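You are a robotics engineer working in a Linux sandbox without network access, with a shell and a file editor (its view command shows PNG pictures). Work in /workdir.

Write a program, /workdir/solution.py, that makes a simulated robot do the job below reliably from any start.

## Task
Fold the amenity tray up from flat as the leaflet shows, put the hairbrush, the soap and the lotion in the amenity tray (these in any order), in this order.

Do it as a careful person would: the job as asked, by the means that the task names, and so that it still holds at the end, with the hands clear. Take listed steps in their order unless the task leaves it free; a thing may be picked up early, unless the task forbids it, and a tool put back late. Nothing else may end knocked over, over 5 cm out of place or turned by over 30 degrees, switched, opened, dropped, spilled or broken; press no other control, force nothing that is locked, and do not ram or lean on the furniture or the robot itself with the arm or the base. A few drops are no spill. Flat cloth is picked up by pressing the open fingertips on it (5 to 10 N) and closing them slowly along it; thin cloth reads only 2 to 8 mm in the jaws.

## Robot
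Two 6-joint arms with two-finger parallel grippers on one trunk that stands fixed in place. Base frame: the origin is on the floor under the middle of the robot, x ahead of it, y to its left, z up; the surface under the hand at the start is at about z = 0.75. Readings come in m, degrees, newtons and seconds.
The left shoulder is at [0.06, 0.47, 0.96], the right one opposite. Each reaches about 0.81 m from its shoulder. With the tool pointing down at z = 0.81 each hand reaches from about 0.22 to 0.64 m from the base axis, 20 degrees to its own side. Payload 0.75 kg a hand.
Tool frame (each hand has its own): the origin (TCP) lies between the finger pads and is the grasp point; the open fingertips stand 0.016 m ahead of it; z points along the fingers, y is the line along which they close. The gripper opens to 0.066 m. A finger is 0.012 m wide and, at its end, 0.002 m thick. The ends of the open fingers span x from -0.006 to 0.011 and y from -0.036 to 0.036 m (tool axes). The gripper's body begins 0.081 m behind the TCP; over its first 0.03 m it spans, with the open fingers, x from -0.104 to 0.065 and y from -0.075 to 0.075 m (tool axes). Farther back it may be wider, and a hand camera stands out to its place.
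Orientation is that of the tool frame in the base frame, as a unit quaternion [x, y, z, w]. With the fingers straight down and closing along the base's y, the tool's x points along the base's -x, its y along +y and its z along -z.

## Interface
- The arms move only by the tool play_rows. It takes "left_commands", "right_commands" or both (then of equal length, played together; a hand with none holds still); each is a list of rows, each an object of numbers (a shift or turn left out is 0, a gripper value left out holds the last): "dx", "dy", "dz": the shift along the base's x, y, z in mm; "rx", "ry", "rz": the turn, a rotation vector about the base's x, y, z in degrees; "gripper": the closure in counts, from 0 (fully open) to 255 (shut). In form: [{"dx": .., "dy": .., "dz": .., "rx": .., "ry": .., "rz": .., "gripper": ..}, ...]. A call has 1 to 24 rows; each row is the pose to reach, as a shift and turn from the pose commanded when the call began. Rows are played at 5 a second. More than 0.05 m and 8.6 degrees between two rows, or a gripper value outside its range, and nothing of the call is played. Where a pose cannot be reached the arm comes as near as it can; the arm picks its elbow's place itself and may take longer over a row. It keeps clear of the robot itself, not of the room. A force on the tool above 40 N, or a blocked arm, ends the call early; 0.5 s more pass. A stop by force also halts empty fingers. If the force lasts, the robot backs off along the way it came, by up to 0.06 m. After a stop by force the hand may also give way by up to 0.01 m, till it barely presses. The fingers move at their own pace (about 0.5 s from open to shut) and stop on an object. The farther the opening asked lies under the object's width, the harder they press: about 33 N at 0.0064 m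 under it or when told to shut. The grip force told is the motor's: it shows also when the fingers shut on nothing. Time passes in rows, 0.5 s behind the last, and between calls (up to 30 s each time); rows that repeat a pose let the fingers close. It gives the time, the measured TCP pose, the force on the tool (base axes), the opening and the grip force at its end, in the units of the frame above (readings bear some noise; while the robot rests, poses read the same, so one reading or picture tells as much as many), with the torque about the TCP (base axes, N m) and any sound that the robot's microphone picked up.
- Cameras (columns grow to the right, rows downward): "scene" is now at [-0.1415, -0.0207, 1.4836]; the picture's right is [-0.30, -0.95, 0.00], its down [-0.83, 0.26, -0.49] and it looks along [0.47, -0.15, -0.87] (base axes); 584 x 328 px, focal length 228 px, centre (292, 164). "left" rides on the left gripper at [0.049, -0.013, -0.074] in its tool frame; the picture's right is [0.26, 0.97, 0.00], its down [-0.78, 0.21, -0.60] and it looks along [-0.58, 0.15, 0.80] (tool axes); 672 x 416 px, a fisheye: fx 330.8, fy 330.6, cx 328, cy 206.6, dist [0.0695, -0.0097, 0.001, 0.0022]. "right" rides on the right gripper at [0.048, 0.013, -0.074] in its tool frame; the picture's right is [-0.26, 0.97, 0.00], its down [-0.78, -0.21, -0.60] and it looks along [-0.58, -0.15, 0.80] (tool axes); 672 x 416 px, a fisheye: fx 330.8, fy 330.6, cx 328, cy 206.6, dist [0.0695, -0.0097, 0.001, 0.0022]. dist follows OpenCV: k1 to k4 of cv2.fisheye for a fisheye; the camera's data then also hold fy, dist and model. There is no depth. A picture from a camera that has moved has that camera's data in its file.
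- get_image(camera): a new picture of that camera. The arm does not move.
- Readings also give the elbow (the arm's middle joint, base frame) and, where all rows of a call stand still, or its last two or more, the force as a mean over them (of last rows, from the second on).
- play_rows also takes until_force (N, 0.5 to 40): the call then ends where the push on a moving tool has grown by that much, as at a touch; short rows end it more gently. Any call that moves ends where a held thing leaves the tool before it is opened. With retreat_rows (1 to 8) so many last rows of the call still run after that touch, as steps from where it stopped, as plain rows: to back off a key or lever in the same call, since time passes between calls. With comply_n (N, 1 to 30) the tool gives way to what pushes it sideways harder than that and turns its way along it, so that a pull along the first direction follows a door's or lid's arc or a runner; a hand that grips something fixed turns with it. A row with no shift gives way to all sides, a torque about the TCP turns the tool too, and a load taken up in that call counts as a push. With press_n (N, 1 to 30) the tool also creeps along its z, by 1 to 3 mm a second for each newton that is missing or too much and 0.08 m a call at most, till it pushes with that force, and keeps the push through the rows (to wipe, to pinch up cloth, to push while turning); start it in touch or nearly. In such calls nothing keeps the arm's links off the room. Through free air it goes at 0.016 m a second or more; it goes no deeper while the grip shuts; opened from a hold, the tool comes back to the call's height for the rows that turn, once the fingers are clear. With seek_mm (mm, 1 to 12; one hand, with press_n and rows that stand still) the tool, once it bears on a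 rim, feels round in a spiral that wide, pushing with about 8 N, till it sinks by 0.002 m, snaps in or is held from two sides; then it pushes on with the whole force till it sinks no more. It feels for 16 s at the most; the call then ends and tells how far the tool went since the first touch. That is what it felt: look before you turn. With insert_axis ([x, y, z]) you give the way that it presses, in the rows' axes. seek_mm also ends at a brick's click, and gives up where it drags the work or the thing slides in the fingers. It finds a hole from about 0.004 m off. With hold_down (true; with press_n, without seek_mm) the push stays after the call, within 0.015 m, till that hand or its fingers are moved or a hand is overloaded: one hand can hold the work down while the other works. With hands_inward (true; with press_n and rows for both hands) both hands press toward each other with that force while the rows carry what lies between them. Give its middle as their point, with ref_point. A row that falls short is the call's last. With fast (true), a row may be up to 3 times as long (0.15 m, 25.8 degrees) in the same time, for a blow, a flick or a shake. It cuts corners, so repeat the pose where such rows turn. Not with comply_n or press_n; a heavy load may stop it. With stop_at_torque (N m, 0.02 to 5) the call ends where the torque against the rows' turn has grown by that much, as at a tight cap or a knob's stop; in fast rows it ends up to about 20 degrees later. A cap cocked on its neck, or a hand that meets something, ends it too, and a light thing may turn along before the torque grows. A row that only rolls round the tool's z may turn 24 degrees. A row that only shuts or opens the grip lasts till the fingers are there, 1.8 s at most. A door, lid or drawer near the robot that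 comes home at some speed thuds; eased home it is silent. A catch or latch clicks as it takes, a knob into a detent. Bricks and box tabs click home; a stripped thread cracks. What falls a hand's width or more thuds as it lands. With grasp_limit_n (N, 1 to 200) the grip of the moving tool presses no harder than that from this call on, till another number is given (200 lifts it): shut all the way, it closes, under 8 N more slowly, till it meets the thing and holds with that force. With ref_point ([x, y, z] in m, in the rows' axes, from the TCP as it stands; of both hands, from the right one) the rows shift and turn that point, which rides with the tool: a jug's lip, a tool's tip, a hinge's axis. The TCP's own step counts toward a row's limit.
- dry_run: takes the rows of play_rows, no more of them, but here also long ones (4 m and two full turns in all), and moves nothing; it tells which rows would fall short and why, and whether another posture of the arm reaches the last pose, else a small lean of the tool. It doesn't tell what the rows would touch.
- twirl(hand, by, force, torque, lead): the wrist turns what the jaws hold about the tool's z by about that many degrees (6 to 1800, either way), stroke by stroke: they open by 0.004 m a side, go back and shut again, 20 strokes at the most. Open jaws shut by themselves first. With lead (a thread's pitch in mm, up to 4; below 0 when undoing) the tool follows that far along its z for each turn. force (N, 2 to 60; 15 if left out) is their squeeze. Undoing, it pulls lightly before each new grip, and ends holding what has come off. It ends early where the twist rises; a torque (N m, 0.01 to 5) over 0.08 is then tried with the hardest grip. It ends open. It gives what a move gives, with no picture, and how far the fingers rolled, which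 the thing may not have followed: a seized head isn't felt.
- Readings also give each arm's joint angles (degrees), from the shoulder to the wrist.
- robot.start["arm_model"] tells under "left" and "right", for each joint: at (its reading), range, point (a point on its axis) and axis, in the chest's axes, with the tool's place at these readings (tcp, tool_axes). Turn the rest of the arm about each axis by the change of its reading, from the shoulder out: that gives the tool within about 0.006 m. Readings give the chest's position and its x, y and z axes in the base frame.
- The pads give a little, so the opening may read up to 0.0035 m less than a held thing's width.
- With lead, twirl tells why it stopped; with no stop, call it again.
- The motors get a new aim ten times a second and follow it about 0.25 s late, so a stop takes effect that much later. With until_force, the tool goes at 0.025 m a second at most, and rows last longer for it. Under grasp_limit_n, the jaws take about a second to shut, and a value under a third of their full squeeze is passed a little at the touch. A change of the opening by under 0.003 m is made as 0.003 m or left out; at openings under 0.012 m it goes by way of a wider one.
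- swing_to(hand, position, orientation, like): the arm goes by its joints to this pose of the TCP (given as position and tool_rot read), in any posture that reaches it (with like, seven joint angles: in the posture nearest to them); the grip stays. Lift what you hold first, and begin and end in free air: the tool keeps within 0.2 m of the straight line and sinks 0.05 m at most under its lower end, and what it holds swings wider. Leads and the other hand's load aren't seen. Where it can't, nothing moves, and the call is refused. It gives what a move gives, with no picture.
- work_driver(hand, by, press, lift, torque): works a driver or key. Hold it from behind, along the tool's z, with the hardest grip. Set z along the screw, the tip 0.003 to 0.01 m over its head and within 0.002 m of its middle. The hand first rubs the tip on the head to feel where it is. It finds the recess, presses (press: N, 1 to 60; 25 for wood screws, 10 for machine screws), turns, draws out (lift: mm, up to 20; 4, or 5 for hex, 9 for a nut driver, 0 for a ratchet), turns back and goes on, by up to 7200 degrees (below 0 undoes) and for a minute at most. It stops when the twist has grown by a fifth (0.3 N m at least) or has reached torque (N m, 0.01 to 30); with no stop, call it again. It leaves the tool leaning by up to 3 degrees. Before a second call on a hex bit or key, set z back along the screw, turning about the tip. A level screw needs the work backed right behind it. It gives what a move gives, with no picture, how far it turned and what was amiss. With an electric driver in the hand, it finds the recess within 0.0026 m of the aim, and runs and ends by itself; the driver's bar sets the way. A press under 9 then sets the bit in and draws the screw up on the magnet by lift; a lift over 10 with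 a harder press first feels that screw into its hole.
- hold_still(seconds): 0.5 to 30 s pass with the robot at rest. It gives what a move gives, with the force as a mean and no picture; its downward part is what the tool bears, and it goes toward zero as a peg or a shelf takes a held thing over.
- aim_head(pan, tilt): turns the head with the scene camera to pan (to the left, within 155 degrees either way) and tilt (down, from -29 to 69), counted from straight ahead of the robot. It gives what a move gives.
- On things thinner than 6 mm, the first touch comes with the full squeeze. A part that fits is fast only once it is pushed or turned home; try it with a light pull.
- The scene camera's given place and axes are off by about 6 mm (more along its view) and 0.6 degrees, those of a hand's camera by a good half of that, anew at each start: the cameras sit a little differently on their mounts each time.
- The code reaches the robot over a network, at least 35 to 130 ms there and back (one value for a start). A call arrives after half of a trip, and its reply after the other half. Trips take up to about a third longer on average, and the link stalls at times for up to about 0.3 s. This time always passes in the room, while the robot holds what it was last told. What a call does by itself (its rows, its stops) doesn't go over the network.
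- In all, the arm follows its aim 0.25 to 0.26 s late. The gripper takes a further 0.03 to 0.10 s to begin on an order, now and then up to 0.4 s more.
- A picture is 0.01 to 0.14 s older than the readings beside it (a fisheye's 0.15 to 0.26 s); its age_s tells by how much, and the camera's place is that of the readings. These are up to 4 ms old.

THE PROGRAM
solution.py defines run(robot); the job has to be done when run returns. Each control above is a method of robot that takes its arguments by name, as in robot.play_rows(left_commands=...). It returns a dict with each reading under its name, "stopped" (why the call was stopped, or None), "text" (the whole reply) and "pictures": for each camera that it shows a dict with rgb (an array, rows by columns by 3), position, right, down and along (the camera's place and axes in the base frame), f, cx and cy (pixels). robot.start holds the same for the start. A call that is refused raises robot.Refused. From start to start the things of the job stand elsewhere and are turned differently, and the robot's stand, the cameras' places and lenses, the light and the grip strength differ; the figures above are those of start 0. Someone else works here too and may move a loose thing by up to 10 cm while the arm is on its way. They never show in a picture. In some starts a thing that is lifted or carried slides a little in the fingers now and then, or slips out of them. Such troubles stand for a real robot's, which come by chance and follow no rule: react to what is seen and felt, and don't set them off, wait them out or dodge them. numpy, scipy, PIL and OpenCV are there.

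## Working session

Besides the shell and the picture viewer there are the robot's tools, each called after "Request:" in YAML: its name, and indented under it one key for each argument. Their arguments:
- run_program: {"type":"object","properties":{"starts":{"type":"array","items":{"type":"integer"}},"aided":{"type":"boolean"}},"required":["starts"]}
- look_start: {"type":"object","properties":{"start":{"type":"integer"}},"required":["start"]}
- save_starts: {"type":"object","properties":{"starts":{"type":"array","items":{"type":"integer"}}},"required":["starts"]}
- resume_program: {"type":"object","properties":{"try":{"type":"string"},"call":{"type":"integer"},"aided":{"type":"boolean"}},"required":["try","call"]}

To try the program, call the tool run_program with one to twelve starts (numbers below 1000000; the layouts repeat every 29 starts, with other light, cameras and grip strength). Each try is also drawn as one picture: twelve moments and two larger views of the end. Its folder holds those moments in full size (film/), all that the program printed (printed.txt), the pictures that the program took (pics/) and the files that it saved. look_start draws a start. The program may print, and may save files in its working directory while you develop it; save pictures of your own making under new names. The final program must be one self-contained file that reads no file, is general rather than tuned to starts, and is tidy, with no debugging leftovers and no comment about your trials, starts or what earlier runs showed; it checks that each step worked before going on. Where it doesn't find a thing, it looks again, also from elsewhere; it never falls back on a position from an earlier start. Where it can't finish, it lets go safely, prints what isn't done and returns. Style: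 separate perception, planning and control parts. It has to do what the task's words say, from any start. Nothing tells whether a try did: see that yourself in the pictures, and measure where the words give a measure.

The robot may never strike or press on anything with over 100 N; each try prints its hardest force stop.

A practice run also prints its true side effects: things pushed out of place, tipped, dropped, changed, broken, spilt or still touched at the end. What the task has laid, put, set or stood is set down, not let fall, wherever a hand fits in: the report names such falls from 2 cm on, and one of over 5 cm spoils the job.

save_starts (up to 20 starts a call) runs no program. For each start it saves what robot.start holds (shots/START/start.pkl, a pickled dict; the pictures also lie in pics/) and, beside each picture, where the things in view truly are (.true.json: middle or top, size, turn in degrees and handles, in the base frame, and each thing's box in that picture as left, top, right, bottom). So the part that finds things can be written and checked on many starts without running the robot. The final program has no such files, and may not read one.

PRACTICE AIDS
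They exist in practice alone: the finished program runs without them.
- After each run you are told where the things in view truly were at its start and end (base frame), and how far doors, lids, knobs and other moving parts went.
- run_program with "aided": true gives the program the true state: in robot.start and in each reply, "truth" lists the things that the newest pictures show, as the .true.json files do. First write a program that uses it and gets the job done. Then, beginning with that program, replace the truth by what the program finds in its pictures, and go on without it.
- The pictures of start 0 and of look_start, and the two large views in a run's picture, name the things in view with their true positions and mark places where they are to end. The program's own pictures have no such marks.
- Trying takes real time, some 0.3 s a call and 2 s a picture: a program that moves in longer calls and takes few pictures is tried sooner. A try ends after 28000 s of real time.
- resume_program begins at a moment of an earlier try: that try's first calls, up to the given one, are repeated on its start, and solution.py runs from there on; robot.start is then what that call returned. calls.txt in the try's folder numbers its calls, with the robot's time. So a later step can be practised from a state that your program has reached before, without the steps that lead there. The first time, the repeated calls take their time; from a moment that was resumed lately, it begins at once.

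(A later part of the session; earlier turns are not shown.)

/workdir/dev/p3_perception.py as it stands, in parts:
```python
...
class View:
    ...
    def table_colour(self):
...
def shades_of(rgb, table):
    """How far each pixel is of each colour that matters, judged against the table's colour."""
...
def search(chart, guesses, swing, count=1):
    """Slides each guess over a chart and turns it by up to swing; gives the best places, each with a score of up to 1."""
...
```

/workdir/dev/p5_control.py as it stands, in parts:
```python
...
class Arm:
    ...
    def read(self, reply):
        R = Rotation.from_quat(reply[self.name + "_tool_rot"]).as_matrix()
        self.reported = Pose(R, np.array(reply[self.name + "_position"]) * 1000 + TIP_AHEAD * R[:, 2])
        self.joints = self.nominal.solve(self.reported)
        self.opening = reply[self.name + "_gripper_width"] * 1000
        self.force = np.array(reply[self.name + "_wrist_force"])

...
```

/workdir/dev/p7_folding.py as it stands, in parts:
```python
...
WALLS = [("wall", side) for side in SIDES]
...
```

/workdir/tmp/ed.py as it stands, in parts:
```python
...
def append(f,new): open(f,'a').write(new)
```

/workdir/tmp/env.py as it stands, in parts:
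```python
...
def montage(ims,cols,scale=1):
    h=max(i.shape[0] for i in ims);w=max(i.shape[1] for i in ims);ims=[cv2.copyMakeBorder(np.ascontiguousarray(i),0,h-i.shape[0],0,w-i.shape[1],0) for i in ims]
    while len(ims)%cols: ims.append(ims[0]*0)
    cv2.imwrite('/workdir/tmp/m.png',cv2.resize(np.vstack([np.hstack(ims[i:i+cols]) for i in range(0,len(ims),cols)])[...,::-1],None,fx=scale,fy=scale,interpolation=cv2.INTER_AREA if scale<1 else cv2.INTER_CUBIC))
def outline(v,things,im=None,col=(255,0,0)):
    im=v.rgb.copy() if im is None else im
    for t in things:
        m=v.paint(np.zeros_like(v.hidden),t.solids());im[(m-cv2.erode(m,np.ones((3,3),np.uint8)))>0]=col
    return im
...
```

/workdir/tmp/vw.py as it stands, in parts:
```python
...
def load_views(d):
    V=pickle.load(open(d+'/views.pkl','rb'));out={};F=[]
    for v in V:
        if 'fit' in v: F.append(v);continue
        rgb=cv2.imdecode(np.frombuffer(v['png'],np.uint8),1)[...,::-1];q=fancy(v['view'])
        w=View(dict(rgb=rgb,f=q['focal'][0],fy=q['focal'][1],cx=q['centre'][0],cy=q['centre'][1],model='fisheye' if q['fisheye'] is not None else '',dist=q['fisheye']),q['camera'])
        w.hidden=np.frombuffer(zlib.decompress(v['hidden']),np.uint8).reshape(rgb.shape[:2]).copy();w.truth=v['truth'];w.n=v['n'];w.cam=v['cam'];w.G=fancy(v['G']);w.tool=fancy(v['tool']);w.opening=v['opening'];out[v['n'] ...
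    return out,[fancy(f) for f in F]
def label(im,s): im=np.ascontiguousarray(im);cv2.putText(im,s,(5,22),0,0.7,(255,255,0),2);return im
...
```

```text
truly, at the start (base frame, m): amenity tray middle [0.35, 0.288, 0.751], turned -91.0 degrees; hairbrush middle [0.364, -0.097, 0.768], turned 106.0 degrees; amenity tray inside top [0.354, 0.288, 0.753], turned -91.0 degrees; soap middle [0.295, -0.159, 0.769], turned 106.0 degrees; lotion middle [0.27, -0.072, 0.795], turned 106.0 degrees; toiletries board middle [0.318, -0.11, 0.754], turned 106.0 degrees; amenity tray left outer wall middle [0.352, 0.411, 0.751], turned to 0.0 degrees (shut 90.0, open 0.0); amenity tray left wall top middle [0.352, 0.438, 0.751], turned to -0.0 degrees (shut 90.0, open 0.0); amenity tray left back ear middle [0.434, 0.408, 0.751], turned to 0.0 degrees (shut 90.0, open 0.0); amenity tray left inner wall middle [0.353, 0.465, 0.751], turned to -0.0 degrees (shut 90.0, open 0.0); amenity tray right inner wall middle [0.348, 0.112, 0.751], turned to -0.0 degrees (shut 90.0, open 0.0); amenity tray left front ear middle [0.27, 0.41, 0.751], turned to -0.0 degrees (shut 90.0, open 0.0); amenity tray back wall middle [0.433, 0.287, 0.751], turned to -0.0 degrees (shut 90.0, open 0.0); amenity tray right wall top middle [0.348, 0.139, 0.751], turned to -0.0 degrees (shut 90.0, open 0.0); amenity tray right outer wall middle [0.349, 0.166, 0.751], turned to 0.0 degrees (shut 90.0, open 0.0); folding leaflet middle [0.539, -0.222, 0.883], turned -91.0 degrees
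truly, at the end (base frame, m): amenity tray middle [0.343, 0.068, 0.751], turned 17.0 degrees; hairbrush middle [0.326, 0.089, 0.763], turned -163.0 degrees; amenity tray inside top [0.342, 0.072, 0.753], turned 17.0 degrees; soap middle [0.385, 0.051, 0.764], turned 106.0 degrees; lotion middle [0.319, 0.042, 0.79], turned -118.0 degrees; surface spray bottle trigger middle [0.47, -0.495, 0.93], turned to -0.0 degrees (shut 0.0, open 20.0); teaspoon middle [0.235, -0.51, 0.757], turned -82.0 degrees; sponge middle [0.325, -0.63, 0.766]; surface spray bottle middle [0.5, -0.49, 0.862], turned 10.0 degrees; coaster middle [0.235, -0.645, 0.753], turned -90.0 degrees; kettle plug middle [0.508, -0.652, 0.783], turned -90.0 degrees; kettle cord middle [0.531, -0.598, 0.762]; folding leaflet middle [0.539, -0.222, 0.883], turned -91.0 degrees; amenity tray back wall middle [0.326, 0.124, 0.776], turned to 89.8 degrees (shut 90.0, open 0.0); right desk drawer middle [0.366, -0.339, 0.628], slid to 0.0 (shut 0.0, open 0.36)
truly, parts that move: amenity tray left outer wall turns from 90 (shut) to 0 (open) degrees: 0 at the start, -0.1 to 90.5 on the way, 89.4 at the end; amenity tray left wall top turns from 90 (shut) to 0 (open) degrees: -0 at the start, -0 to 98.6 on the way, 91.9 at the end; amenity tray left back ear turns from 90 (shut) to 0 (open) degrees: 0 at the start, -23.3 to 144.7 on the way, 89.5 at the end; amenity tray left inner wall turns from 90 (shut) to 0 (open) degrees: -0 at the start, -0.1 to 110.3 on the way, 87.3 at the end; amenity tray right inner wall turns from 90 (shut) to 0 (open) degrees: -0 at the start, -0 to 106.4 on the way, 87.8 at the end; amenity tray left front ear turns from 90 (shut) to 0 (open) degrees: -0 at the start, -27.8 to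 137.3 on the way, 89.5 at the end; amenity tray back wall turns from 90 (shut) to 0 (open) degrees: -0 at the start, -0 to 146.5 on the way, 89.8 at the end; amenity tray right wall top turns from 90 (shut) to 0 (open) degrees: -0 at the start, -0 to 99.7 on the way, 91.4 at the end

start 38: the program ran to its end; ended at 2321 s after 1080 calls; force stops 0; side effects: none; picture: runs/082_start38/film.png
truly, at the start (base frame, m): amenity tray middle [0.525, 0.177, 0.751], turned -84.0 degrees; hairbrush middle [0.46, -0.149, 0.768], turned 171.0 degrees; amenity tray inside top [0.529, 0.177, 0.753], turned -84.0 degrees; soap middle [0.486, -0.237, 0.769], turned 171.0 degrees; lotion middle [0.397, -0.223, 0.795], turned 171.0 degrees; toiletries board middle [0.452, -0.196, 0.754], turned 171.0 degrees; amenity tray front wall middle [0.442, 0.168, 0.751], turned to -0.0 degrees (shut 90.0, open 0.0); amenity tray left front ear middle [0.431, 0.288, 0.751], turned to -0.0 degrees (shut 90.0, open 0.0); amenity tray left outer wall middle [0.512, 0.299, 0.751], turned to 0.0 degrees (shut 90.0, open 0.0); amenity tray right front ear middle [0.456, 0.048, 0.751], turned to 0.0 degrees (shut 90.0, open 0.0); amenity tray left wall top middle [0.509, 0.326, 0.751], turned to -0.0 degrees (shut 90.0, open 0.0); amenity tray left inner wall middle [0.507, 0.353, 0.751], turned to -0.0 degrees (shut 90.0, open 0.0); amenity tray right inner wall middle [0.543, 0.001, 0.751], turned to -0.0 degrees (shut 90.0, open 0.0); amenity tray right outer wall middle [0.538, 0.055, 0.751], turned to 0.0 degrees (shut 90.0, open 0.0); amenity tray right wall top middle [0.54, 0.028, 0.751], turned to -0.0 degrees (shut 90.0, open 0.0); amenity tray back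 wall middle [0.608, 0.185, 0.751], turned to -0.0 degrees (shut 90.0, open 0.0)
truly, at the end (base frame, m): amenity tray middle [0.407, 0.009, 0.751], turned 85.0 degrees; hairbrush middle [0.377, 0.003, 0.763], turned -95.0 degrees; amenity tray inside top [0.403, 0.01, 0.753], turned 85.0 degrees; soap middle [0.431, 0.042, 0.764], turned 175.0 degrees; lotion middle [0.421, -0.035, 0.79], turned 40.0 degrees; teaspoon middle [0.385, -0.56, 0.757], turned -82.0 degrees; coaster middle [0.385, -0.695, 0.753], turned -90.0 degrees; surface spray bottle trigger middle [0.62, -0.545, 0.93], turned to -0.0 degrees (shut 0.0, open 20.0); sponge middle [0.475, -0.68, 0.766]; toiletries board middle [0.452, -0.196, 0.754], turned 171.0 degrees; surface spray bottle middle [0.65, -0.54, 0.862], turned 10.0 degrees
truly, parts that move: amenity tray front wall turns from 90 (shut) to 0 (open) degrees: -0 at the start, -0 to 149.6 on the way, 89.4 at the end; amenity tray left front ear turns from 90 (shut) to 0 (open) degrees: -0 at the start, -41.8 to 137.9 on the way, 89.5 at the end; amenity tray left outer wall turns from 90 (shut) to 0 (open) degrees: 0 at the start, -0.1 to 90.5 on the way, 89.4 at the end; amenity tray right front ear turns from 90 (shut) to 0 (open) degrees: 0 at the start, -41.8 to 141 on the way, 89.5 at the end; amenity tray left wall top turns from 90 (shut) to 0 (open) degrees: -0 at the start, -0 to 98.7 on the way, 91.5 at the end; amenity tray left inner wall turns from 90 (shut) to 0 (open) degrees: -0 at the start, -0 to 110.6 on the way, 87.6 at the end; amenity tray right inner wall turns from 90 (shut) to 0 (open) degrees: -0 at the start, -0 to 110.6 on the way, 87.3 at the end; amenity tray right outer wall turns from 90 (shut) to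 0 (open) degrees: 0 at the start, -0.1 to 90.5 on the way, 89.4 at the end

start 39: the program ran to its end; ended at 1468 s after 630 calls; force stops 0; side effects: none; picture: runs/082_start39/film.png
truly, at the start (base frame, m): amenity tray middle [0.435, 0.054, 0.751], turned 86.0 degrees; hairbrush middle [0.429, -0.307, 0.768], turned -6.0 degrees; amenity tray inside top [0.431, 0.054, 0.753], turned 86.0 degrees; soap middle [0.397, -0.221, 0.769], turned -6.0 degrees; lotion middle [0.487, -0.23, 0.795], turned -6.0 degrees; amenity tray back wall middle [0.352, 0.059, 0.751], turned to -0.0 degrees (shut 90.0, open 0.0); amenity tray left back ear middle [0.345, -0.061, 0.751], turned to 0.0 degrees (shut 90.0, open 0.0); amenity tray right back ear middle [0.362, 0.18, 0.751], turned to -0.0 degrees (shut 90.0, open 0.0); amenity tray left outer wall middle [0.427, -0.069, 0.751], turned to 0.0 degrees (shut 90.0, open 0.0); amenity tray right outer wall middle [0.444, 0.176, 0.751], turned to 0.0 degrees (shut 90.0, open 0.0); amenity tray left wall top middle [0.425, -0.096, 0.751], turned to -0.0 degrees (shut 90.0, open 0.0); amenity tray front wall middle [0.518, 0.048, 0.751], turned to -0.0 degrees (shut 90.0, open 0.0); amenity tray right wall top middle [0.445, 0.203, 0.751], turned to -0.0 degrees (shut 90.0, open 0.0); amenity tray left inner wall middle [0.423, -0.123, 0.751], turned to -0.0 degrees (shut 90.0, open 0.0); amenity tray left front ear middle [0.508, -0.072, 0.751], turned to -0.0 degrees (shut 90.0, open 0.0); amenity tray right inner wall middle [0.447, 0.23, 0.751], turned to -0.0 degrees (shut 90.0, open 0.0)
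truly, at the end (base frame, m): amenity tray middle [0.362, -0.025, 0.751], turned -95.0 degrees; hairbrush middle [0.332, -0.033, 0.763], turned -95.0 degrees; amenity tray inside top [0.366, -0.025, 0.753], turned -95.0 degrees; soap middle [0.387, 0.01, 0.764], turned -6.0 degrees; lotion middle [0.376, -0.07, 0.79], turned -131.0 degrees; teaspoon middle [0.335, -0.66, 0.757], turned -82.0 degrees; surface spray bottle trigger middle [0.57, -0.645, 0.93], turned to -0.0 degrees (shut 0.0, open 20.0); toiletries board middle [0.434, -0.26, 0.754], turned -6.0 degrees; surface spray bottle middle [0.6, -0.64, 0.862], turned 10.0 degrees; coaster middle [0.335, -0.795, 0.753], turned -90.0 degrees; amenity tray right wall top middle [0.354, -0.119, 0.799], turned to 91.8 degrees (shut 90.0, open 0.0); sponge middle [0.425, -0.78, 0.766]; folding leaflet middle [0.645, -0.34, 0.883], turned -90.0 degrees; amenity tray right outer wall middle [0.353, -0.123, 0.776], turned to 89.4 degrees (shut 90.0, open 0.0); amenity tray right front ear middle [0.32, -0.116, 0.774], turned to 89.5 degrees (shut 90.0, open 0.0); right desk drawer middle [0.466, -0.489, 0.628], slid to 0.0 (shut 0.0, open 0.36)
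truly, parts that move: amenity tray back wall turns from 90 (shut) to 0 (open) degrees: -0 at the start, -0 to 149.2 on the way, 89.4 at the end; amenity tray left back ear turns from 90 (shut) to 0 (open) degrees: 0 at the start, -39.4 to 144.4 on the way, 89.5 at the end; amenity tray right back ear turns from 90 (shut) to 0 (open) degrees: -0 at the start, -39.4 to 137 on the way, 89.5 at the end; amenity tray left outer wall turns from 90 (shut) to 0 (open) degrees: 0 at the start, -0.1 to 90.4 on the way, 89.4 at the end; amenity tray right outer wall turns from 90 (shut) to 0 (open) degrees: 0 at the start, -0.1 to 90.5 on the way, 89.4 at the end; amenity tray left wall top turns from 90 (shut) to 0 (open) degrees: -0 at the start, -0 to 99.2 on the way, 91.6 at the end; amenity tray front wall turns from 90 (shut) to 0 (open) degrees: -0 at the start, -0 to 147.1 on the way, 89.9 at the end; amenity tray right wall top turns from 90 (shut) to 0 (open) degrees: -0 at the start, -0 to 99.2 on the way, 91.8 at the end

start 40: the program ran to its end; ended at 2608 s after 1144 calls; force stops 0; side effects: none; picture: runs/082_start40/film.png
truly, at the start (base frame, m): amenity tray middle [0.324, 0.033, 0.751], turned -127.0 degrees; hairbrush middle [0.351, -0.413, 0.768], turned 66.0 degrees; amenity tray inside top [0.327, 0.031, 0.753], turned -127.0 degrees; soap middle [0.259, -0.416, 0.769], turned 66.0 degrees; lotion middle [0.295, -0.334, 0.795], turned 66.0 degrees; amenity tray back wall middle [0.39, -0.017, 0.751], turned to -0.0 degrees (shut 90.0, open 0.0); amenity tray front wall middle [0.258, 0.084, 0.751], turned to -0.0 degrees (shut 90.0, open 0.0); amenity tray left outer wall middle [0.399, 0.131, 0.751], turned to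 0.0 degrees (shut 90.0, open 0.0); amenity tray left back ear middle [0.462, 0.08, 0.751], turned to 0.0 degrees (shut 90.0, open 0.0); surface spray bottle trigger middle [0.47, -0.645, 0.93], turned to -0.0 degrees (shut 0.0, open 20.0); amenity tray right outer wall middle [0.25, -0.064, 0.751], turned to 0.0 degrees (shut 90.0, open 0.0); amenity tray right back ear middle [0.316, -0.112, 0.751], turned to -0.0 degrees (shut 90.0, open 0.0); folding leaflet middle [0.545, -0.34, 0.883], turned -90.0 degrees; amenity tray left wall top middle [0.415, 0.152, 0.751], turned to -0.0 degrees (shut 90.0, open 0.0); amenity tray right wall top middle [0.233, -0.086, 0.751], turned to -0.0 degrees (shut 90.0, open 0.0); toiletries board middle [0.307, -0.394, 0.754], turned 66.0 degrees
truly, at the end (base frame, m): amenity tray middle [0.343, -0.013, 0.751], turned 64.0 degrees; hairbrush middle [0.319, 0.008, 0.763], turned 63.0 degrees; amenity tray inside top [0.339, -0.012, 0.753], turned 64.0 degrees; soap middle [0.345, -0.04, 0.764], turned -26.0 degrees; lotion middle [0.377, 0.015, 0.79], turned 100.0 degrees; surface spray bottle trigger middle [0.47, -0.645, 0.93], turned to -0.0 degrees (shut 0.0, open 20.0); toiletries board middle [0.307, -0.394, 0.754], turned 66.0 degrees; teaspoon middle [0.235, -0.66, 0.757], turned -82.0 degrees; surface spray bottle middle [0.5, -0.64, 0.862], turned 10.0 degrees; folding leaflet middle [0.545, -0.34, 0.883], turned -90.0 degrees; right desk drawer middle [0.366, -0.489, 0.628], slid to 0.0 (shut 0.0, open 0.36); sponge middle [0.325, -0.78, 0.766]; coaster middle [0.235, -0.795, 0.753], turned -90.0 degrees; amenity tray left wall top middle [0.301, -0.099, 0.8], turned to 89.8 degrees (shut 90.0, open 0.0); amenity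 tray left outer wall middle [0.299, -0.102, 0.776], turned to 89.4 degrees (shut 90.0, open 0.0); amenity tray left inner wall middle [0.303, -0.096, 0.776], turned to 89.3 degrees (shut 90.0, open 0.0)
truly, parts that move: amenity tray back wall turns from 90 (shut) to 0 (open) degrees: -0 at the start, -0 to 156.8 on the way, 89.9 at the end; amenity tray front wall turns from 90 (shut) to 0 (open) degrees: -0 at the start, -0 to 145.5 on the way, 89.4 at the end; amenity tray left outer wall turns from 90 (shut) to 0 (open) degrees: 0 at the start, -0.1 to 90.5 on the way, 89.4 at the end; amenity tray left back ear turns from 90 (shut) to 0 (open) degrees: 0 at the start, -58.7 to 146 on the way, 89.5 at the end; surface spray bottle trigger turns from 0 (shut) to 20 (open) degrees: -0 at the start, -0 to -0 on the way, -0 at the end; amenity tray right outer wall turns from 90 (shut) to 0 (open) degrees: 0 at the start, -0.1 to 90.4 on the way, 89.4 at the end; amenity tray right back ear turns from 90 (shut) to 0 (open) degrees: -0 at the start, -58.7 to 135.2 on the way, 89.5 at the end; amenity tray left wall top turns from 90 (shut) to 0 (open) degrees: -0 at the start, -0 to 98.9 on the way, 89.8 at the end

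start 47: the program ran to its end; ended at 1474 s after 631 calls; force stops 0; side effects: none; picture: runs/082_start47/film.png
truly, at the start (base frame, m): amenity tray middle [0.529, 0.222, 0.751], turned -86.0 degrees; hairbrush middle [0.5, -0.133, 0.768], turned 98.0 degrees; amenity tray inside top [0.533, 0.223, 0.753], turned -86.0 degrees; soap middle [0.424, -0.184, 0.769], turned 98.0 degrees; lotion middle [0.411, -0.095, 0.795], turned 98.0 degrees; amenity tray front wall middle [0.446, 0.217, 0.751], turned to -0.0 degrees (shut 90.0, open 0.0); amenity tray left front ear middle [0.439, 0.338, 0.751], turned to -0.0 degrees (shut 90.0, open 0.0); amenity tray right front ear middle [0.455, 0.097, 0.751], turned to 0.0 degrees (shut 90.0, open 0.0); amenity tray left outer wall middle [0.521, 0.345, 0.751], turned to 0.0 degrees (shut 90.0, open 0.0); amenity tray right outer wall middle [0.536, 0.1, 0.751], turned to 0.0 degrees (shut 90.0, open 0.0); amenity tray left wall top middle [0.519, 0.372, 0.751], turned to -0.0 degrees (shut 90.0, open 0.0); amenity tray right wall top middle [0.538, 0.073, 0.751], turned to -0.0 degrees (shut 90.0, open 0.0); toiletries board middle [0.453, -0.139, 0.754], turned 98.0 degrees; amenity tray back wall middle [0.612, 0.228, 0.751], turned to -0.0 degrees (shut 90.0, open 0.0); amenity tray left inner wall middle [0.517, 0.399, 0.751], turned to -0.0 degrees (shut 90.0, open 0.0); amenity tray right inner wall middle [0.54, 0.046, 0.751], turned to -0.0 degrees (shut 90.0, open 0.0)
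truly, at the end (base frame, m): amenity tray middle [0.421, -0.004, 0.751], turned 6.0 degrees; hairbrush middle [0.407, 0.018, 0.763], turned -172.0 degrees; amenity tray inside top [0.42, 0.0, 0.753], turned 6.0 degrees; soap middle [0.466, -0.013, 0.764], turned 8.0 degrees; lotion middle [0.382, -0.027, 0.79], turned -137.0 degrees; teaspoon middle [0.385, -0.56, 0.757], turned -82.0 degrees; coaster middle [0.385, -0.695, 0.753], turned -90.0 degrees; surface spray bottle trigger middle [0.62, -0.545, 0.93], turned to -0.0 degrees (shut 0.0, open 20.0); sponge middle [0.475, -0.68, 0.766]; surface spray bottle middle [0.65, -0.54, 0.862], turned 10.0 degrees
truly, parts that move: amenity tray front wall turns from 90 (shut) to 0 (open) degrees: -0 at the start, -0 to 159.3 on the way, 89.1 at the end; amenity tray left front ear turns from 90 (shut) to 0 (open) degrees: -0 at the start, -74.1 to 139.7 on the way, 89.5 at the end; amenity tray right front ear turns from 90 (shut) to 0 (open) degrees: 0 at the start, -74.1 to 143.5 on the way, 89.5 at the end; amenity tray left outer wall turns from 90 (shut) to 0 (open) degrees: 0 at the start, -0.1 to 90.5 on the way, 89.4 at the end; amenity tray right outer wall turns from 90 (shut) to 0 (open) degrees: 0 at the start, -0.1 to 90.5 on the way, 89.4 at the end; amenity tray left wall top turns from 90 (shut) to 0 (open) degrees: -0 at the start, -0 to 99 on the way, 90.8 at the end; amenity tray right wall top turns from 90 (shut) to 0 (open) degrees: -0 at the start, -0 to 99.3 on the way, 91.8 at the end; amenity tray back wall turns from 90 (shut) to 0 (open) degrees: -0 at the start, -0 to 147.4 on the way, 90.1 at the end

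start 50: the program ran to its end; ended at 1499 s after 631 calls; force stops 0; side effects: soap was let fall 3 cm into its place; picture: runs/082_start50/film.png
truly, at the start (base frame, m): amenity tray middle [0.55, 0.228, 0.751], turned 22.0 degrees; hairbrush middle [0.401, -0.139, 0.768], turned -56.0 degrees; amenity tray inside top [0.549, 0.231, 0.753], turned 22.0 degrees; soap middle [0.447, -0.059, 0.769], turned -56.0 degrees; lotion middle [0.498, -0.133, 0.795], turned -56.0 degrees; toiletries board middle [0.441, -0.112, 0.754], turned -56.0 degrees; amenity tray back wall middle [0.519, 0.305, 0.751], turned to -0.0 degrees (shut 90.0, open 0.0); amenity tray left back ear middle [0.408, 0.258, 0.751], turned to 0.0 degrees (shut 90.0, open 0.0); amenity tray left outer wall middle [0.437, 0.182, 0.751], turned to 0.0 degrees (shut 90.0, open 0.0); amenity tray left front ear middle [0.469, 0.107, 0.751], turned to -0.0 degrees (shut 90.0, open 0.0); amenity tray left wall top middle [0.411, 0.171, 0.751], turned to -0.0 degrees (shut 90.0, open 0.0); amenity tray right back ear middle [0.631, 0.349, 0.751], turned to -0.0 degrees (shut 90.0, open 0.0); amenity tray left inner wall middle [0.386, 0.161, 0.751], turned to -0.0 degrees (shut 90.0, open 0.0); amenity tray right outer wall middle [0.664, 0.273, 0.751], turned to 0.0 degrees (shut 90.0, open 0.0); amenity tray front wall middle [0.581, 0.15, 0.751], turned to -0.0 degrees (shut 90.0, open 0.0); amenity tray right wall top middle [0.689, 0.284, 0.751], turned to -0.0 degrees (shut 90.0, open 0.0)
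truly, at the end (base frame, m): amenity tray middle [0.417, 0.063, 0.751], turned -163.0 degrees; hairbrush middle [0.417, 0.091, 0.763], turned -163.0 degrees; amenity tray inside top [0.418, 0.06, 0.753], turned -163.0 degrees; soap middle [0.39, 0.035, 0.764], turned -165.0 degrees; lotion middle [0.444, 0.049, 0.79], turned -69.0 degrees; teaspoon middle [0.385, -0.51, 0.757], turned -82.0 degrees; coaster middle [0.385, -0.645, 0.753], turned -90.0 degrees; surface spray bottle trigger middle [0.62, -0.495, 0.93], turned to -0.0 degrees (shut 0.0, open 20.0); sponge middle [0.475, -0.63, 0.766]; surface spray bottle middle [0.65, -0.49, 0.862], turned 10.0 degrees
truly, parts that move: amenity tray back wall turns from 90 (shut) to 0 (open) degrees: -0 at the start, -0 to 153.4 on the way, 89.3 at the end; amenity tray left back ear turns from 90 (shut) to 0 (open) degrees: 0 at the start, -55 to 143 on the way, 89.5 at the end; amenity tray left outer wall turns from 90 (shut) to 0 (open) degrees: 0 at the start, -0.1 to 90.4 on the way, 89.4 at the end; amenity tray left front ear turns from 90 (shut) to 0 (open) degrees: -0 at the start, -23.9 to 137.5 on the way, 89.5 at the end; amenity tray left wall top turns from 90 (shut) to 0 (open) degrees: -0 at the start, -0 to 99.4 on the way, 91.5 at the end; amenity tray right back ear turns from 90 (shut) to 0 (open) degrees: -0 at the start, -55 to 138.8 on the way, 89.5 at the end; amenity tray left inner wall turns from 90 (shut) to 0 (open) degrees: -0 at the start, -0 to 108.1 on the way, 87.7 at the end; amenity tray right outer wall turns from 90 (shut) to 0 (open) degrees: 0 at the start, -0.1 to 90.5 on the way, 89.4 at the end
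```

```bash
cd /workdir; cat > sum.sh <<'E'
#!/bin/bash
# sum.sh RUNNO [width]: short summary of each start's log
for d in runs/$1_start*; do echo "== $d $(grep -c '!!' $d/log.txt) setbacks; $(grep -E '^(WALLS|END1|FOLDED|PACKED)' $d/log.txt | tr '\n' ' ') $(tail -1 $d/log.txt)"; grep -E '!!|NOT DONE|Error|force' $d/log.txt | awk '{k=$1} k!=p||/NOT|Error/{print} {p=k}' | cut -c1-${2:-130} | head -${3:-7}; done
E
chmod +x sum.sh; ./sum.sh 082
```

```text
== runs/082_start30 32 setbacks; WALLS END1 FOLDED  calls 1015 real 2266.3
#519 !! pick_up the fingers did not close on the hairbrush
#553 !! pick_up the fingers did not close on the hairbrush
#587 !! pick_up the fingers did not close on the hairbrush
#628 !! confirm_item the hairbrush has moved
#662 !! pick_up the fingers did not close on the hairbrush
#690 !! plan_packing there is no way to get the hairbrush and the soap and the lotion into the tray
#721 !! pick_up the fingers did not close on the hairbrush
== runs/082_start31 0 setbacks; WALLS END1 FOLDED PACKED  calls 636 real 1670.4
== runs/082_start33 0 setbacks; WALLS END1 FOLDED PACKED  calls 676 real 1834.3
== runs/082_start34 0 setbacks; WALLS END1 FOLDED PACKED  calls 659 real 1783.8
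== runs/082_start35 30 setbacks; WALLS END1 FOLDED  calls 1081 real 2622.6
#468 !! confirm_tray the tray has moved
#475 !! advance the tray has moved
#511 !! confirm_tray the tray has moved
#518 !! advance the tray has moved
#554 !! confirm_tray the tray has moved
#561 !! advance the tray has moved
#597 !! confirm_tray the tray has moved
== runs/082_start36 0 setbacks; WALLS END1 FOLDED PACKED  calls 608 real 1603.8
== runs/082_start37 4 setbacks; WALLS END1 FOLDED PACKED  calls 696 real 1923.5
#580 !! confirm_tray the tray has moved
#587 !! advance the tray has moved
#622 !! confirm_tray the tray has moved
#629 !! advance the tray has moved
== runs/082_start38 24 setbacks; WALLS END1 FOLDED  calls 1080 real 2506.1
#568 !! confirm_tray the tray has moved
#575 !! advance the tray has moved
#610 !! confirm_tray the tray has moved
#617 !! advance the tray has moved
#652 !! confirm_tray the tray has moved
#659 !! advance the tray has moved
#694 !! confirm_tray the tray has moved
== runs/082_start39 0 setbacks; WALLS END1 FOLDED PACKED  calls 630 real 1742.7
== runs/082_start40 10 setbacks; WALLS END1 FOLDED PACKED  calls 1144 real 2847.5
#500 !! raise_walls the long walls do not stay up
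#1001 !! confirm_item the soap has moved
#1035 !! confirm_item the soap has moved
#1069 !! confirm_item the soap has moved
== runs/082_start47 0 setbacks; WALLS END1 FOLDED PACKED  calls 631 real 1738.4
== runs/082_start50 6 setbacks; WALLS END1 FOLDED PACKED  calls 631 real 1746.6
#283 !! hold_down the right arm cannot follow the path
#286 !! back_off the right arm cannot follow the path
```

```bash
cd /workdir
sed -n '/^FOLDED/,$p' runs/082_start30/log.txt | grep -v -E 'sight|item (soap|lotion)|advance' | cut -c1-170 | head -16; echo; for s in 34 50; do sed -n '/^FOLDED/,$p' runs/082_start$s/log.txt | grep -E -A5 '^plan soap' | cut -c1-170 | grep -v sight;sed -n '/^FOLDED/,$p' runs/082_start$s/log.txt | grep -E 'item (soap|hairbrush).*in tray' | head -3| cut -c1-170; done
```

```text
FOLDED
#456 item hairbrush 0.430 0.126 0.296 err [ 1.9 -1.4  1.1] -1.2 at [ 390.8 -387.2  768. ]
plan carry to [364. -24.] 78.4
#478 carried tray
#501 item hairbrush 0.265 0.273 0.005 err [ 0.2 -1.3  2.8] -0.7 at [ 390.8 -387.2  768. ]
plan hairbrush slot [-8. 31.] take z [  0.   0. -10.] put z [ 0.   3.1 -9.5] spare 58
#517 confirm hairbrush 0.070 err [-5.2  0.7  3.7] -0.6 at [ 390.8 -387.2  768. ]
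#519 !! pick_up the fingers did not close on the hairbrush
backed off right
#535 item hairbrush 0.088 err [ 0.5 -1.5  1.8] -0.2 at [ 390.8 -387.2  768. ]
plan hairbrush slot [-8. 31.] take z [  0.   0. -10.] put z [ 0.   3.1 -9.5] spare 59
#551 confirm hairbrush 0.109 err [-3.8  1.6  2.3] -2.5 at [ 390.8 -387.2  768. ]
#553 !! pick_up the fingers did not close on the hairbrush
backed off right
#569 item hairbrush 0.364 0.138 0.259 err [ 2.8 -0.7 -0.5] -2.0 at [ 390.8 -385.2  768. ]
plan hairbrush slot [-8. 31.] take z [  0.   0. -10.] put z [ 0.   3.1 -9.5] spare 58

plan soap slot [ 40. -30.] take z [  0.   0. -10.] put z [ 0.   3.1 -9.5] spare 99
#582 confirm soap 0.000 err [-2.  -1.1 -0. ] 0.1 at [ 384.8 -248.4  769. ]
#584 picked w 44.6 G 8 F [-1.8 -0.9  2.4] e [-2.6 -2.7 -1.8] rel [ 1.2  1.7 -4.8] tilt 0
#586 carried w 44.6 G 8 F [-4.  -3.8  0.3] e [-0.6 -1.9 -0.1] rel [ 1.2  0.4 -4.7] tilt 18
#592 put soap w 51.3 G 0 F [-0.1  0.  -2.5] e [-3.4  2.  -0.2]
#565 item hairbrush 0.000 err [-1.6 -0.8  0.8] 0.1 in tray [-7.6 26.6 13. ] -0
#604 item hairbrush 0.000 err [-0.8 -0.7  0.7] -0.3 in tray [-13.3  35.8  13. ] 5
#610 item soap 0.000 err [-1.2 -1.3  0.7] 0.4 in tray [41.8  3.4 14. ] 4
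plan soap slot [-40. -30.] take z [  0.   0. -10.] put z [ 0.   3.1 -9.5] spare 44
#556 confirm soap 0.000 err [-0.2 -0.7 -0.1] 0.7 at [447.  -59.6 769. ]
#558 picked w 44.5 G 9 F [-1.2 -0.8  2.7] e [-2.  -1.  -3.6] rel [ 3.5  0.1 -6.7] tilt 0
#560 carried w 44.5 G 8 F [-3.1 -5.4 -0.9] e [ 0.9 -2.7 -3.2] rel [ 3.4  0.  -7. ] tilt 17
#566 put soap w 51.3 G 0 F [-0.5  0.2 -1.3] e [-3.2  1.3 -0.2]
#540 item hairbrush 0.000 err [0.2 0.5 0.1] -0.5 in tray [ 7.2 25.5 13. ] 1
#578 item hairbrush 0.000 err [0.1 0.2 0.1] 0.5 in tray [ 8.2 26.1 13. ] 0
#584 item soap 0.000 err [-0.7 -0.2  0.2] -0.0 in tray [-34.  -19.6  14. ] -2
```

```bash
cd /workdir; cat > tmp/pick.py <<'E'
__name__='x';exec(open('/workdir/tmp/vw.py').read())
# pick.py cols scale RUN:start:n,n,n ...
ims=[]
for a in sys.argv[3:]:
    r,s,ns=a.split(':');V,F=load_views(f'/workdir/runs/{r}_start{s}')
    for n in map(int,ns.split(',')):
        n=min(V,key=lambda k:abs(k-n));v=V[n];fs=[f for f in F if n in f['fit']];im=v.rgb.copy()
        if fs: im=outline(v,[min(fs,key=lambda f:f['wrong'])['result']],im)
        ims.append(label(im,f"{s}/{n} "+' '.join('%.2f'%f['wrong'] for f in fs[:5])))
montage(ims,int(sys.argv[1]),float(sys.argv[2]))
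E
python3 tmp/pick.py 4 0.6 082:30:453,456,517,551 082:35:468,511 082:37:580 082:38:568 082:40:1001,1035,1069,995
python3 - <<'E'
import re,glob
for f in sorted(glob.glob('/workdir/runs/082_start*/log.txt')):
    L=open(f).read().split('FOLDED')[-1].split('\n');o=''
    for i,l in enumerate(L):
        m=re.search(r' put (\w+) ',l)
        if m:
            p=[x for x in L[:i] if x.startswith('plan '+m[1])][-1];t=[x for x in L[i:] if f'item {m[1]}' in x][0]
            if 'in tray' in t:
                a=list(map(float,re.search(r'slot \[(.*?)\]',p)[1].split()));b=list(map(float,re.search(r'in tray \[(.*?)\]',t)[1].split()));z=float(re.search(r'put z \[(.*?)\]',p)[1].split()[1])
                o+=f" | {m[1][0]} {a[0]:.0f},{a[1]:.0f} t{z} d {b[0]-a[0]:.1f},{b[1]-a[1]:.1f} y{t.split(']')[-1]}"
    print(f[23:25],o)
E
```

```text
Traceback (most recent call last):
  File "<stdin>", line 7, in <module>
IndexError: list index out of range
```

View /workdir/tmp/m.png

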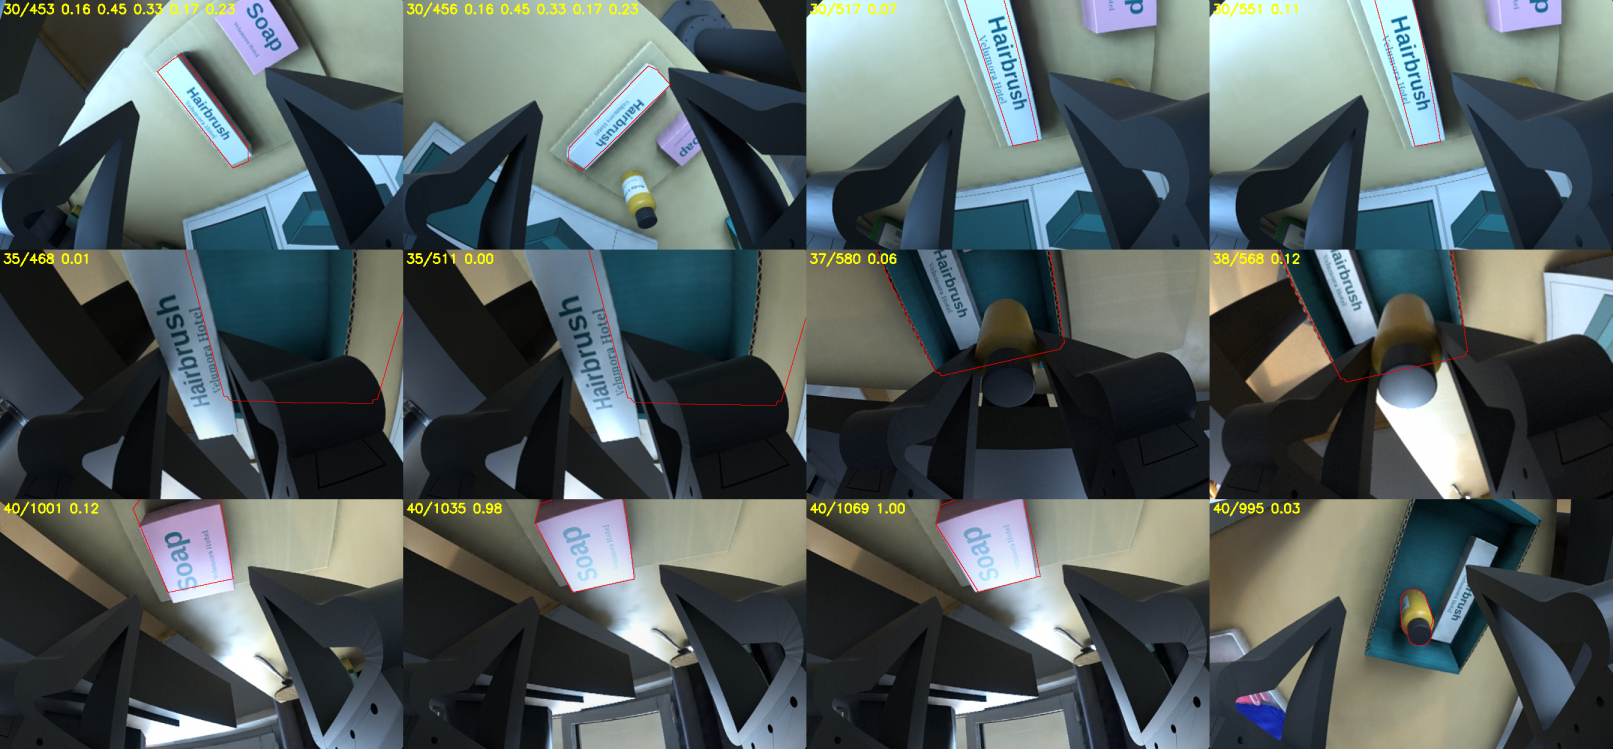

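```bash
cd /workdir; cat > tmp/mkset.py <<'E'
__name__='x';exec(open('/workdir/tmp/vw.py').read())
# collects the packing-phase fits of a run into a compact test set
out=[]
for d in sorted(glob.glob(f'/workdir/runs/{sys.argv[1]}_start*')):
    raw=pickle.load(open(d+'/views.pkl','rb'));log=open(d+'/log.txt').read();s=int(d.split('start')[1])
    ev=[(int(m[1]),m[2]) for m in re.finditer(r'#(\d+) (?:!! )?(item \w+|confirm \w+|confirm_item the \w+|carried w|sight|confirm_tray)',log)]
    out.append(dict(s=s,run=sys.argv[1],ev=ev,raw=raw))
pickle.dump(out,open(f'/workdir/tmp/set{sys.argv[1]}.pkl','wb'))
E
cat > tmp/sh.py <<'E'
__name__='x';exec(open('/workdir/tmp/vw.py').read())
ims=[]
for a in sys.argv[3:]:
    r,s,ns=a.split(':');V,F=load_views(f'/workdir/runs/{r}_start{s}')
    tc=np.array([v.table_colour() for v in V.values() if v.cam=='right']);print(s,'table g pct',np.percentile(tc[:,1],[0,10,50,90,100]).round(),'r/g',np.percentile(tc[:,0]/tc[:,1]*100,[0,10,50,90,100]).round(),'b/g',np.percentile(tc[:,2]/tc[:,1]*100,[0,10,50,90,100]).round())
    for n in map(int,ns.split(',')):
        v=V[n];sh=shades_of(v.smooth,v.table_colour());print('  ',n,v.table_colour())
        col=dict(white=(255,255,255),teal=(0,200,200),dark=(0,0,120),pink=(255,0,255),amber=(255,160,0),bare=(60,60,0))
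        ims+=[v.rgb,np.clip(sum(sh[k][...,None]*np.array(c) for k,c in col.items()),0,255).astype(np.uint8)]
montage(ims,int(sys.argv[1]),float(sys.argv[2]))
E
python3 tmp/sh.py 4 0.55 082:30:453,456 082:35:468 082:37:580 082:38:568 082:40:1035; grep -E 'item hairbrush|confirm' runs/082_start30/log.txt | sed -n '5,14p' | cut -c1-120
```

```text
30 table g pct [149. 165. 177. 193. 221.] r/g [87. 88. 89. 89. 89.] b/g [91. 91. 91. 92. 93.]
   453 [150.1 170.2 156.6]
   456 [150.7 169.8 154.5]
35 table g pct [ 17. 117. 137. 147. 158.] r/g [ 86.  98. 100. 102. 103.] b/g [ 80.  81.  82.  83. 107.]
   468 [15.5 18.  19.2]
37 table g pct [101. 109. 119. 128. 142.] r/g [ 99.  99. 103. 104. 104.] b/g [83. 84. 86. 86. 86.]
   580 [114.3 113.4  96.8]
38 table g pct [150. 175. 188. 202. 231.] r/g [105. 106. 107. 109. 112.] b/g [78. 79. 80. 81. 83.]
   568 [198.2 178.3 138.2]
40 table g pct [132. 144. 153. 167. 178.] r/g [ 97. 100. 101. 103. 104.] b/g [82. 82. 83. 85. 88.]
   1035 [156.  150.2 124.9]
#551 confirm hairbrush 0.109 err [-3.8  1.6  2.3] -2.5 at [ 390.8 -387.2  768. ]
#569 item hairbrush 0.364 0.138 0.259 err [ 2.8 -0.7 -0.5] -2.0 at [ 390.8 -385.2  768. ]
#585 confirm hairbrush 0.140 err [-2.1 -0.5  0.1] -0.3 at [ 390.8 -385.2  768. ]
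#612 item hairbrush 0.294 0.292 0.115 err [ 1.1 -1.   1.8] -0.9 at [ 389.8 -387.2  768. ]
#628 !! confirm_item the hairbrush has moved
#644 item hairbrush 0.077 err [ 2.1 -0.5  0.2] -1.2 at [ 404.9 -361.2  768. ]
#660 confirm hairbrush 0.105 err [-1.7  2.5  0.8] -3.2 at [ 404.9 -361.2  768. ]
#678 item hairbrush 0.290 0.286 0.198 err [ 4.6 -2.7 -2.2] 0.7 at [ 404.9 -358.2  768. ]
#703 item hairbrush 0.120 err [ 2.  -0.4 -1.3] -2.2 at [ 404.9 -358.2  768. ]
#719 confirm hairbrush 0.106 err [-1.3  2.4 -0.8] -3.5 at [ 404.9 -358.2  768. ]
```

View /workdir/tmp/m.png

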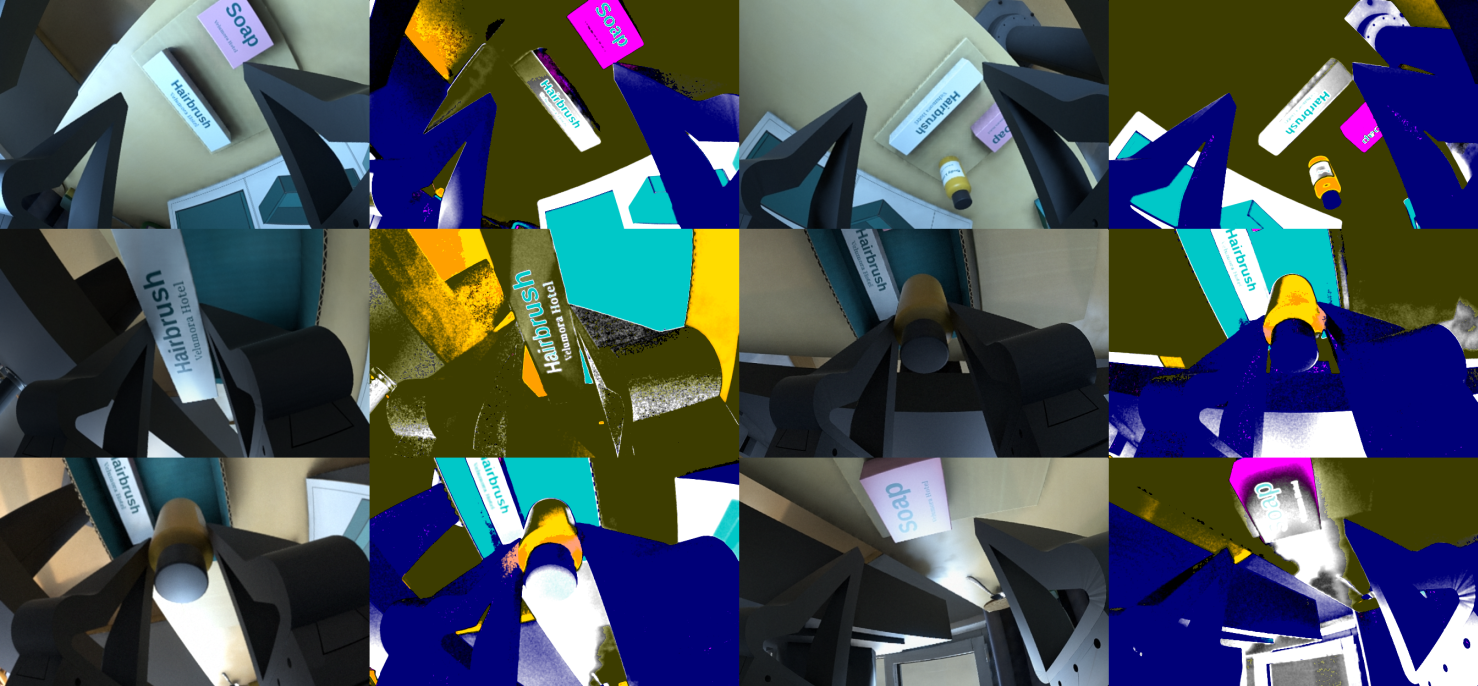

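```bash
cd /workdir; cat > tmp/puts.py <<'E'
import re,glob,sys
for f in sorted(glob.glob(f'/workdir/runs/{sys.argv[1]}_start*/log.txt')):
    L=open(f).read().split('FOLDED')[-1].split('\n');o=''
    for i,l in enumerate(L):
        m=re.search(r' put (\w+) ',l)
        if m and m[1]!='w':
            p=[x for x in L[:i] if x.startswith('plan '+m[1])][-1];t=([x for x in L[i:] if f'item {m[1]}' in x]+[''])[0]
            if 'in tray' in t:
                a=list(map(float,re.search(r'slot \[(.*?)\]',p)[1].split()));b=list(map(float,re.search(r'in tray \[(.*?)\]',t)[1].split()));z=list(map(float,re.search(r'put z \[(.*?)\]',p)[1].split()))
                o+=f" | {m[1][0]} {a[0]:.0f},{a[1]:.0f} z{z[0]:.0f},{z[1]:.0f} d {b[0]-a[0]:.1f},{b[1]-a[1]:.1f} y{t.split(']')[-1]}"
    r=[list(map(float,re.search(r'rel \[(.*?)\]',l)[1].split()))[2] for l in L if ' rel [' in l]
    print(f.split('start')[1][:-8],o,'| slide %.1f'%max([abs(a-b) for a,b in zip(r[::2],r[1::2])],default=0))
E
python3 tmp/puts.py 082; echo; grep -E 'stroke|sight' runs/082_start40/log.txt | sed -n '1,60p' | sed -E 's/ err .* T \[/ [/; s/\+\(e.*\|/|/; s/-\(e.*\|/|/; s/\+\(e.*//' | cut -c1-80 | awk 'NR<=14||NR>44' | paste - - ; grep -A9 '^#283' runs/082_start50/log.txt | cut -c1-150; grep -B2 '^#283' runs/082_start50/log.txt | cut -c1-150
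```

```text
#85 sight 0.000 0.000 [314.8 122.6 52.0] W 0,0 |  W 0,0	#96 stroke at [60. 59.] 10 from 0.0 to 0.0
#103 sight 0.000 0.000 [315.5 121.5 51.8] W 7,0 |  W 20,0	#114 stroke at [  0. -59.] 17 from 0.0 to 0.0
#121 sight 0.007 0.000 [313.1 121.9 52.2] W 7,5 |  W 2,3	#132 stroke at [60. 59.] 10 from 1.8 to 1.8
#139 sight 0.000 0.000 [317.5 118.3 51.5] W 10,5 |  W 23,5	#150 stroke at [  0. -59.] 17 from 5.4 to 41.1
#157 sight 0.006 0.000 [310.0 122.0 52.6] W 10,13 |  W 9,11	#168 stroke at [60. 59.] 17 from 9.0 to 9.0
#175 sight 0.000 0.000 [311.6 121.0 52.7] W 11,13 |  W 2,11	#186 stroke at [60. 59.] 17 from 1.9 to 1.9
#193 sight 0.000 0.000 [316.8 115.3 51.5] W 12,13 |  W 21,13	#205 stroke at [  0. -59.] 17 from 12.9 to 74.7
#482 sight 0.000 0.000 [320.1 117.5 52.7] W 13,28 |  W 18,26	#493 stroke at [60. 59.] 10 from 18.0 to 18.0
#500 sight 0.000 0.000 [321.8 116.4 53.0] W 13,28 |  W 19,26	#506 sight 0.000 [321.8 116.4 53.0] W 13,28 |  W 19,27 
#517 stroke at [60. 59.] 0 from 18.9 to 18.9	#524 sight 0.011 0.000 [319.8 119.3 53.2] W 13,28 |  W 21,27 
#535 stroke at [60. 59.] 10 from 21.0 to 21.0	#542 sight 0.008 0.000 [321.6 118.1 53.5] W 13,28 |  W 15,26 
#553 stroke at [60. 59.] 0 from 14.7 to 77.0	#560 sight 0.008 0.001 [328.5 112.9 53.3] W 32,28 |  W 32,26 
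#571 stroke at [  0. -59.] 17 from 26.0 to 72.8	#578 sight 0.000 0.000 [320.2 120.6 56.7] W 30,36 |  W 31,36 
#590 stroke at [60. 59.] 10 from 31.4 to 128.9	#597 sight 0.003 0.000 [334.2 112.1 56.8] W 72,36 |  W 73,35
#609 stroke at [ 30. -59.] 17 from 35.2 to 117.5	#616 sight 0.000 0.000 [326.4 116.1 56.9] W 72,68 |  W 73,67
#283 !! hold_down the right arm cannot follow the path
#283 !! hold_down the right arm cannot follow the path
#283 !! close_end the right arm cannot follow the path
backed off left
#286 !! back_off the right arm cannot follow the path
#286 !! back_off the right arm cannot follow the path
#286 !! back_off the right arm cannot follow the path
#295 sight 0.000 0.008 err [ 0.8 -0.1] 0.0 T [415.1 185.6 64.7] W 90,87 +(e -30,-11 o -0,1,nan) -(e -30,-11 o 0,-0,-0) |  W 90,88 +(e -42,-13 o 0,4,8)
hold_down []  #302 tip 126,61,98 e 0,2,-0 F -0,-1,-1 w 66.0/66 G 0  W 90,87 +(e -30,nan o 0,1,10) slid 0,0 
  holder [-38.5   0.    0.9] lean 40 F [ 1.1 -2.2 14.7]
fold_ear [1]  #313 tip 92,29,98 e 0,1,-1 F -1,0,-2 w 24.9/25 G 0  W 87,87 +(e 83,-11 o 0,1,nan) slid 0,1 
fold_ear [-1]  #324 tip 93,-28,99 e 0,1,-0 F -0,0,-2 w 24.9/25 G 0  W 87,88 +(e 83,86 o 0,1,nan) slid 0,2 
#272 stroke at [146.3   0. ] 0.0 from 0.0 to 38.9
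#278 sight 0.000 0.005 err [ 0.4 -0.8] 0.0 T [415.1 185.6 64.7] W 90,87 +(e -30,-11 o -0,1,nan) -(e -30,-11 o 0,-0,-0) |  W 89,88 +(e -27,-9 o 0,0,10)
#283 !! hold_down the right arm cannot follow the path
#283 !! hold_down the right arm cannot follow the path
#283 !! close_end the right arm cannot follow the pathTraceback (most recent call last):
  File "/workdir/tmp/puts.py", line 7, in <module>
    p=[x for x in L[:i] if x.startswith('plan '+m[1])][-1];t=([x for x in L[i:] if f'item {m[1]}' in x]+[''])[0]
      ~~~~~~~~~~~~~~~~~~~~~~~~~~~~~~~~~~~~~~~~~~~~~~~~^^^^
IndexError: list index out of range
```

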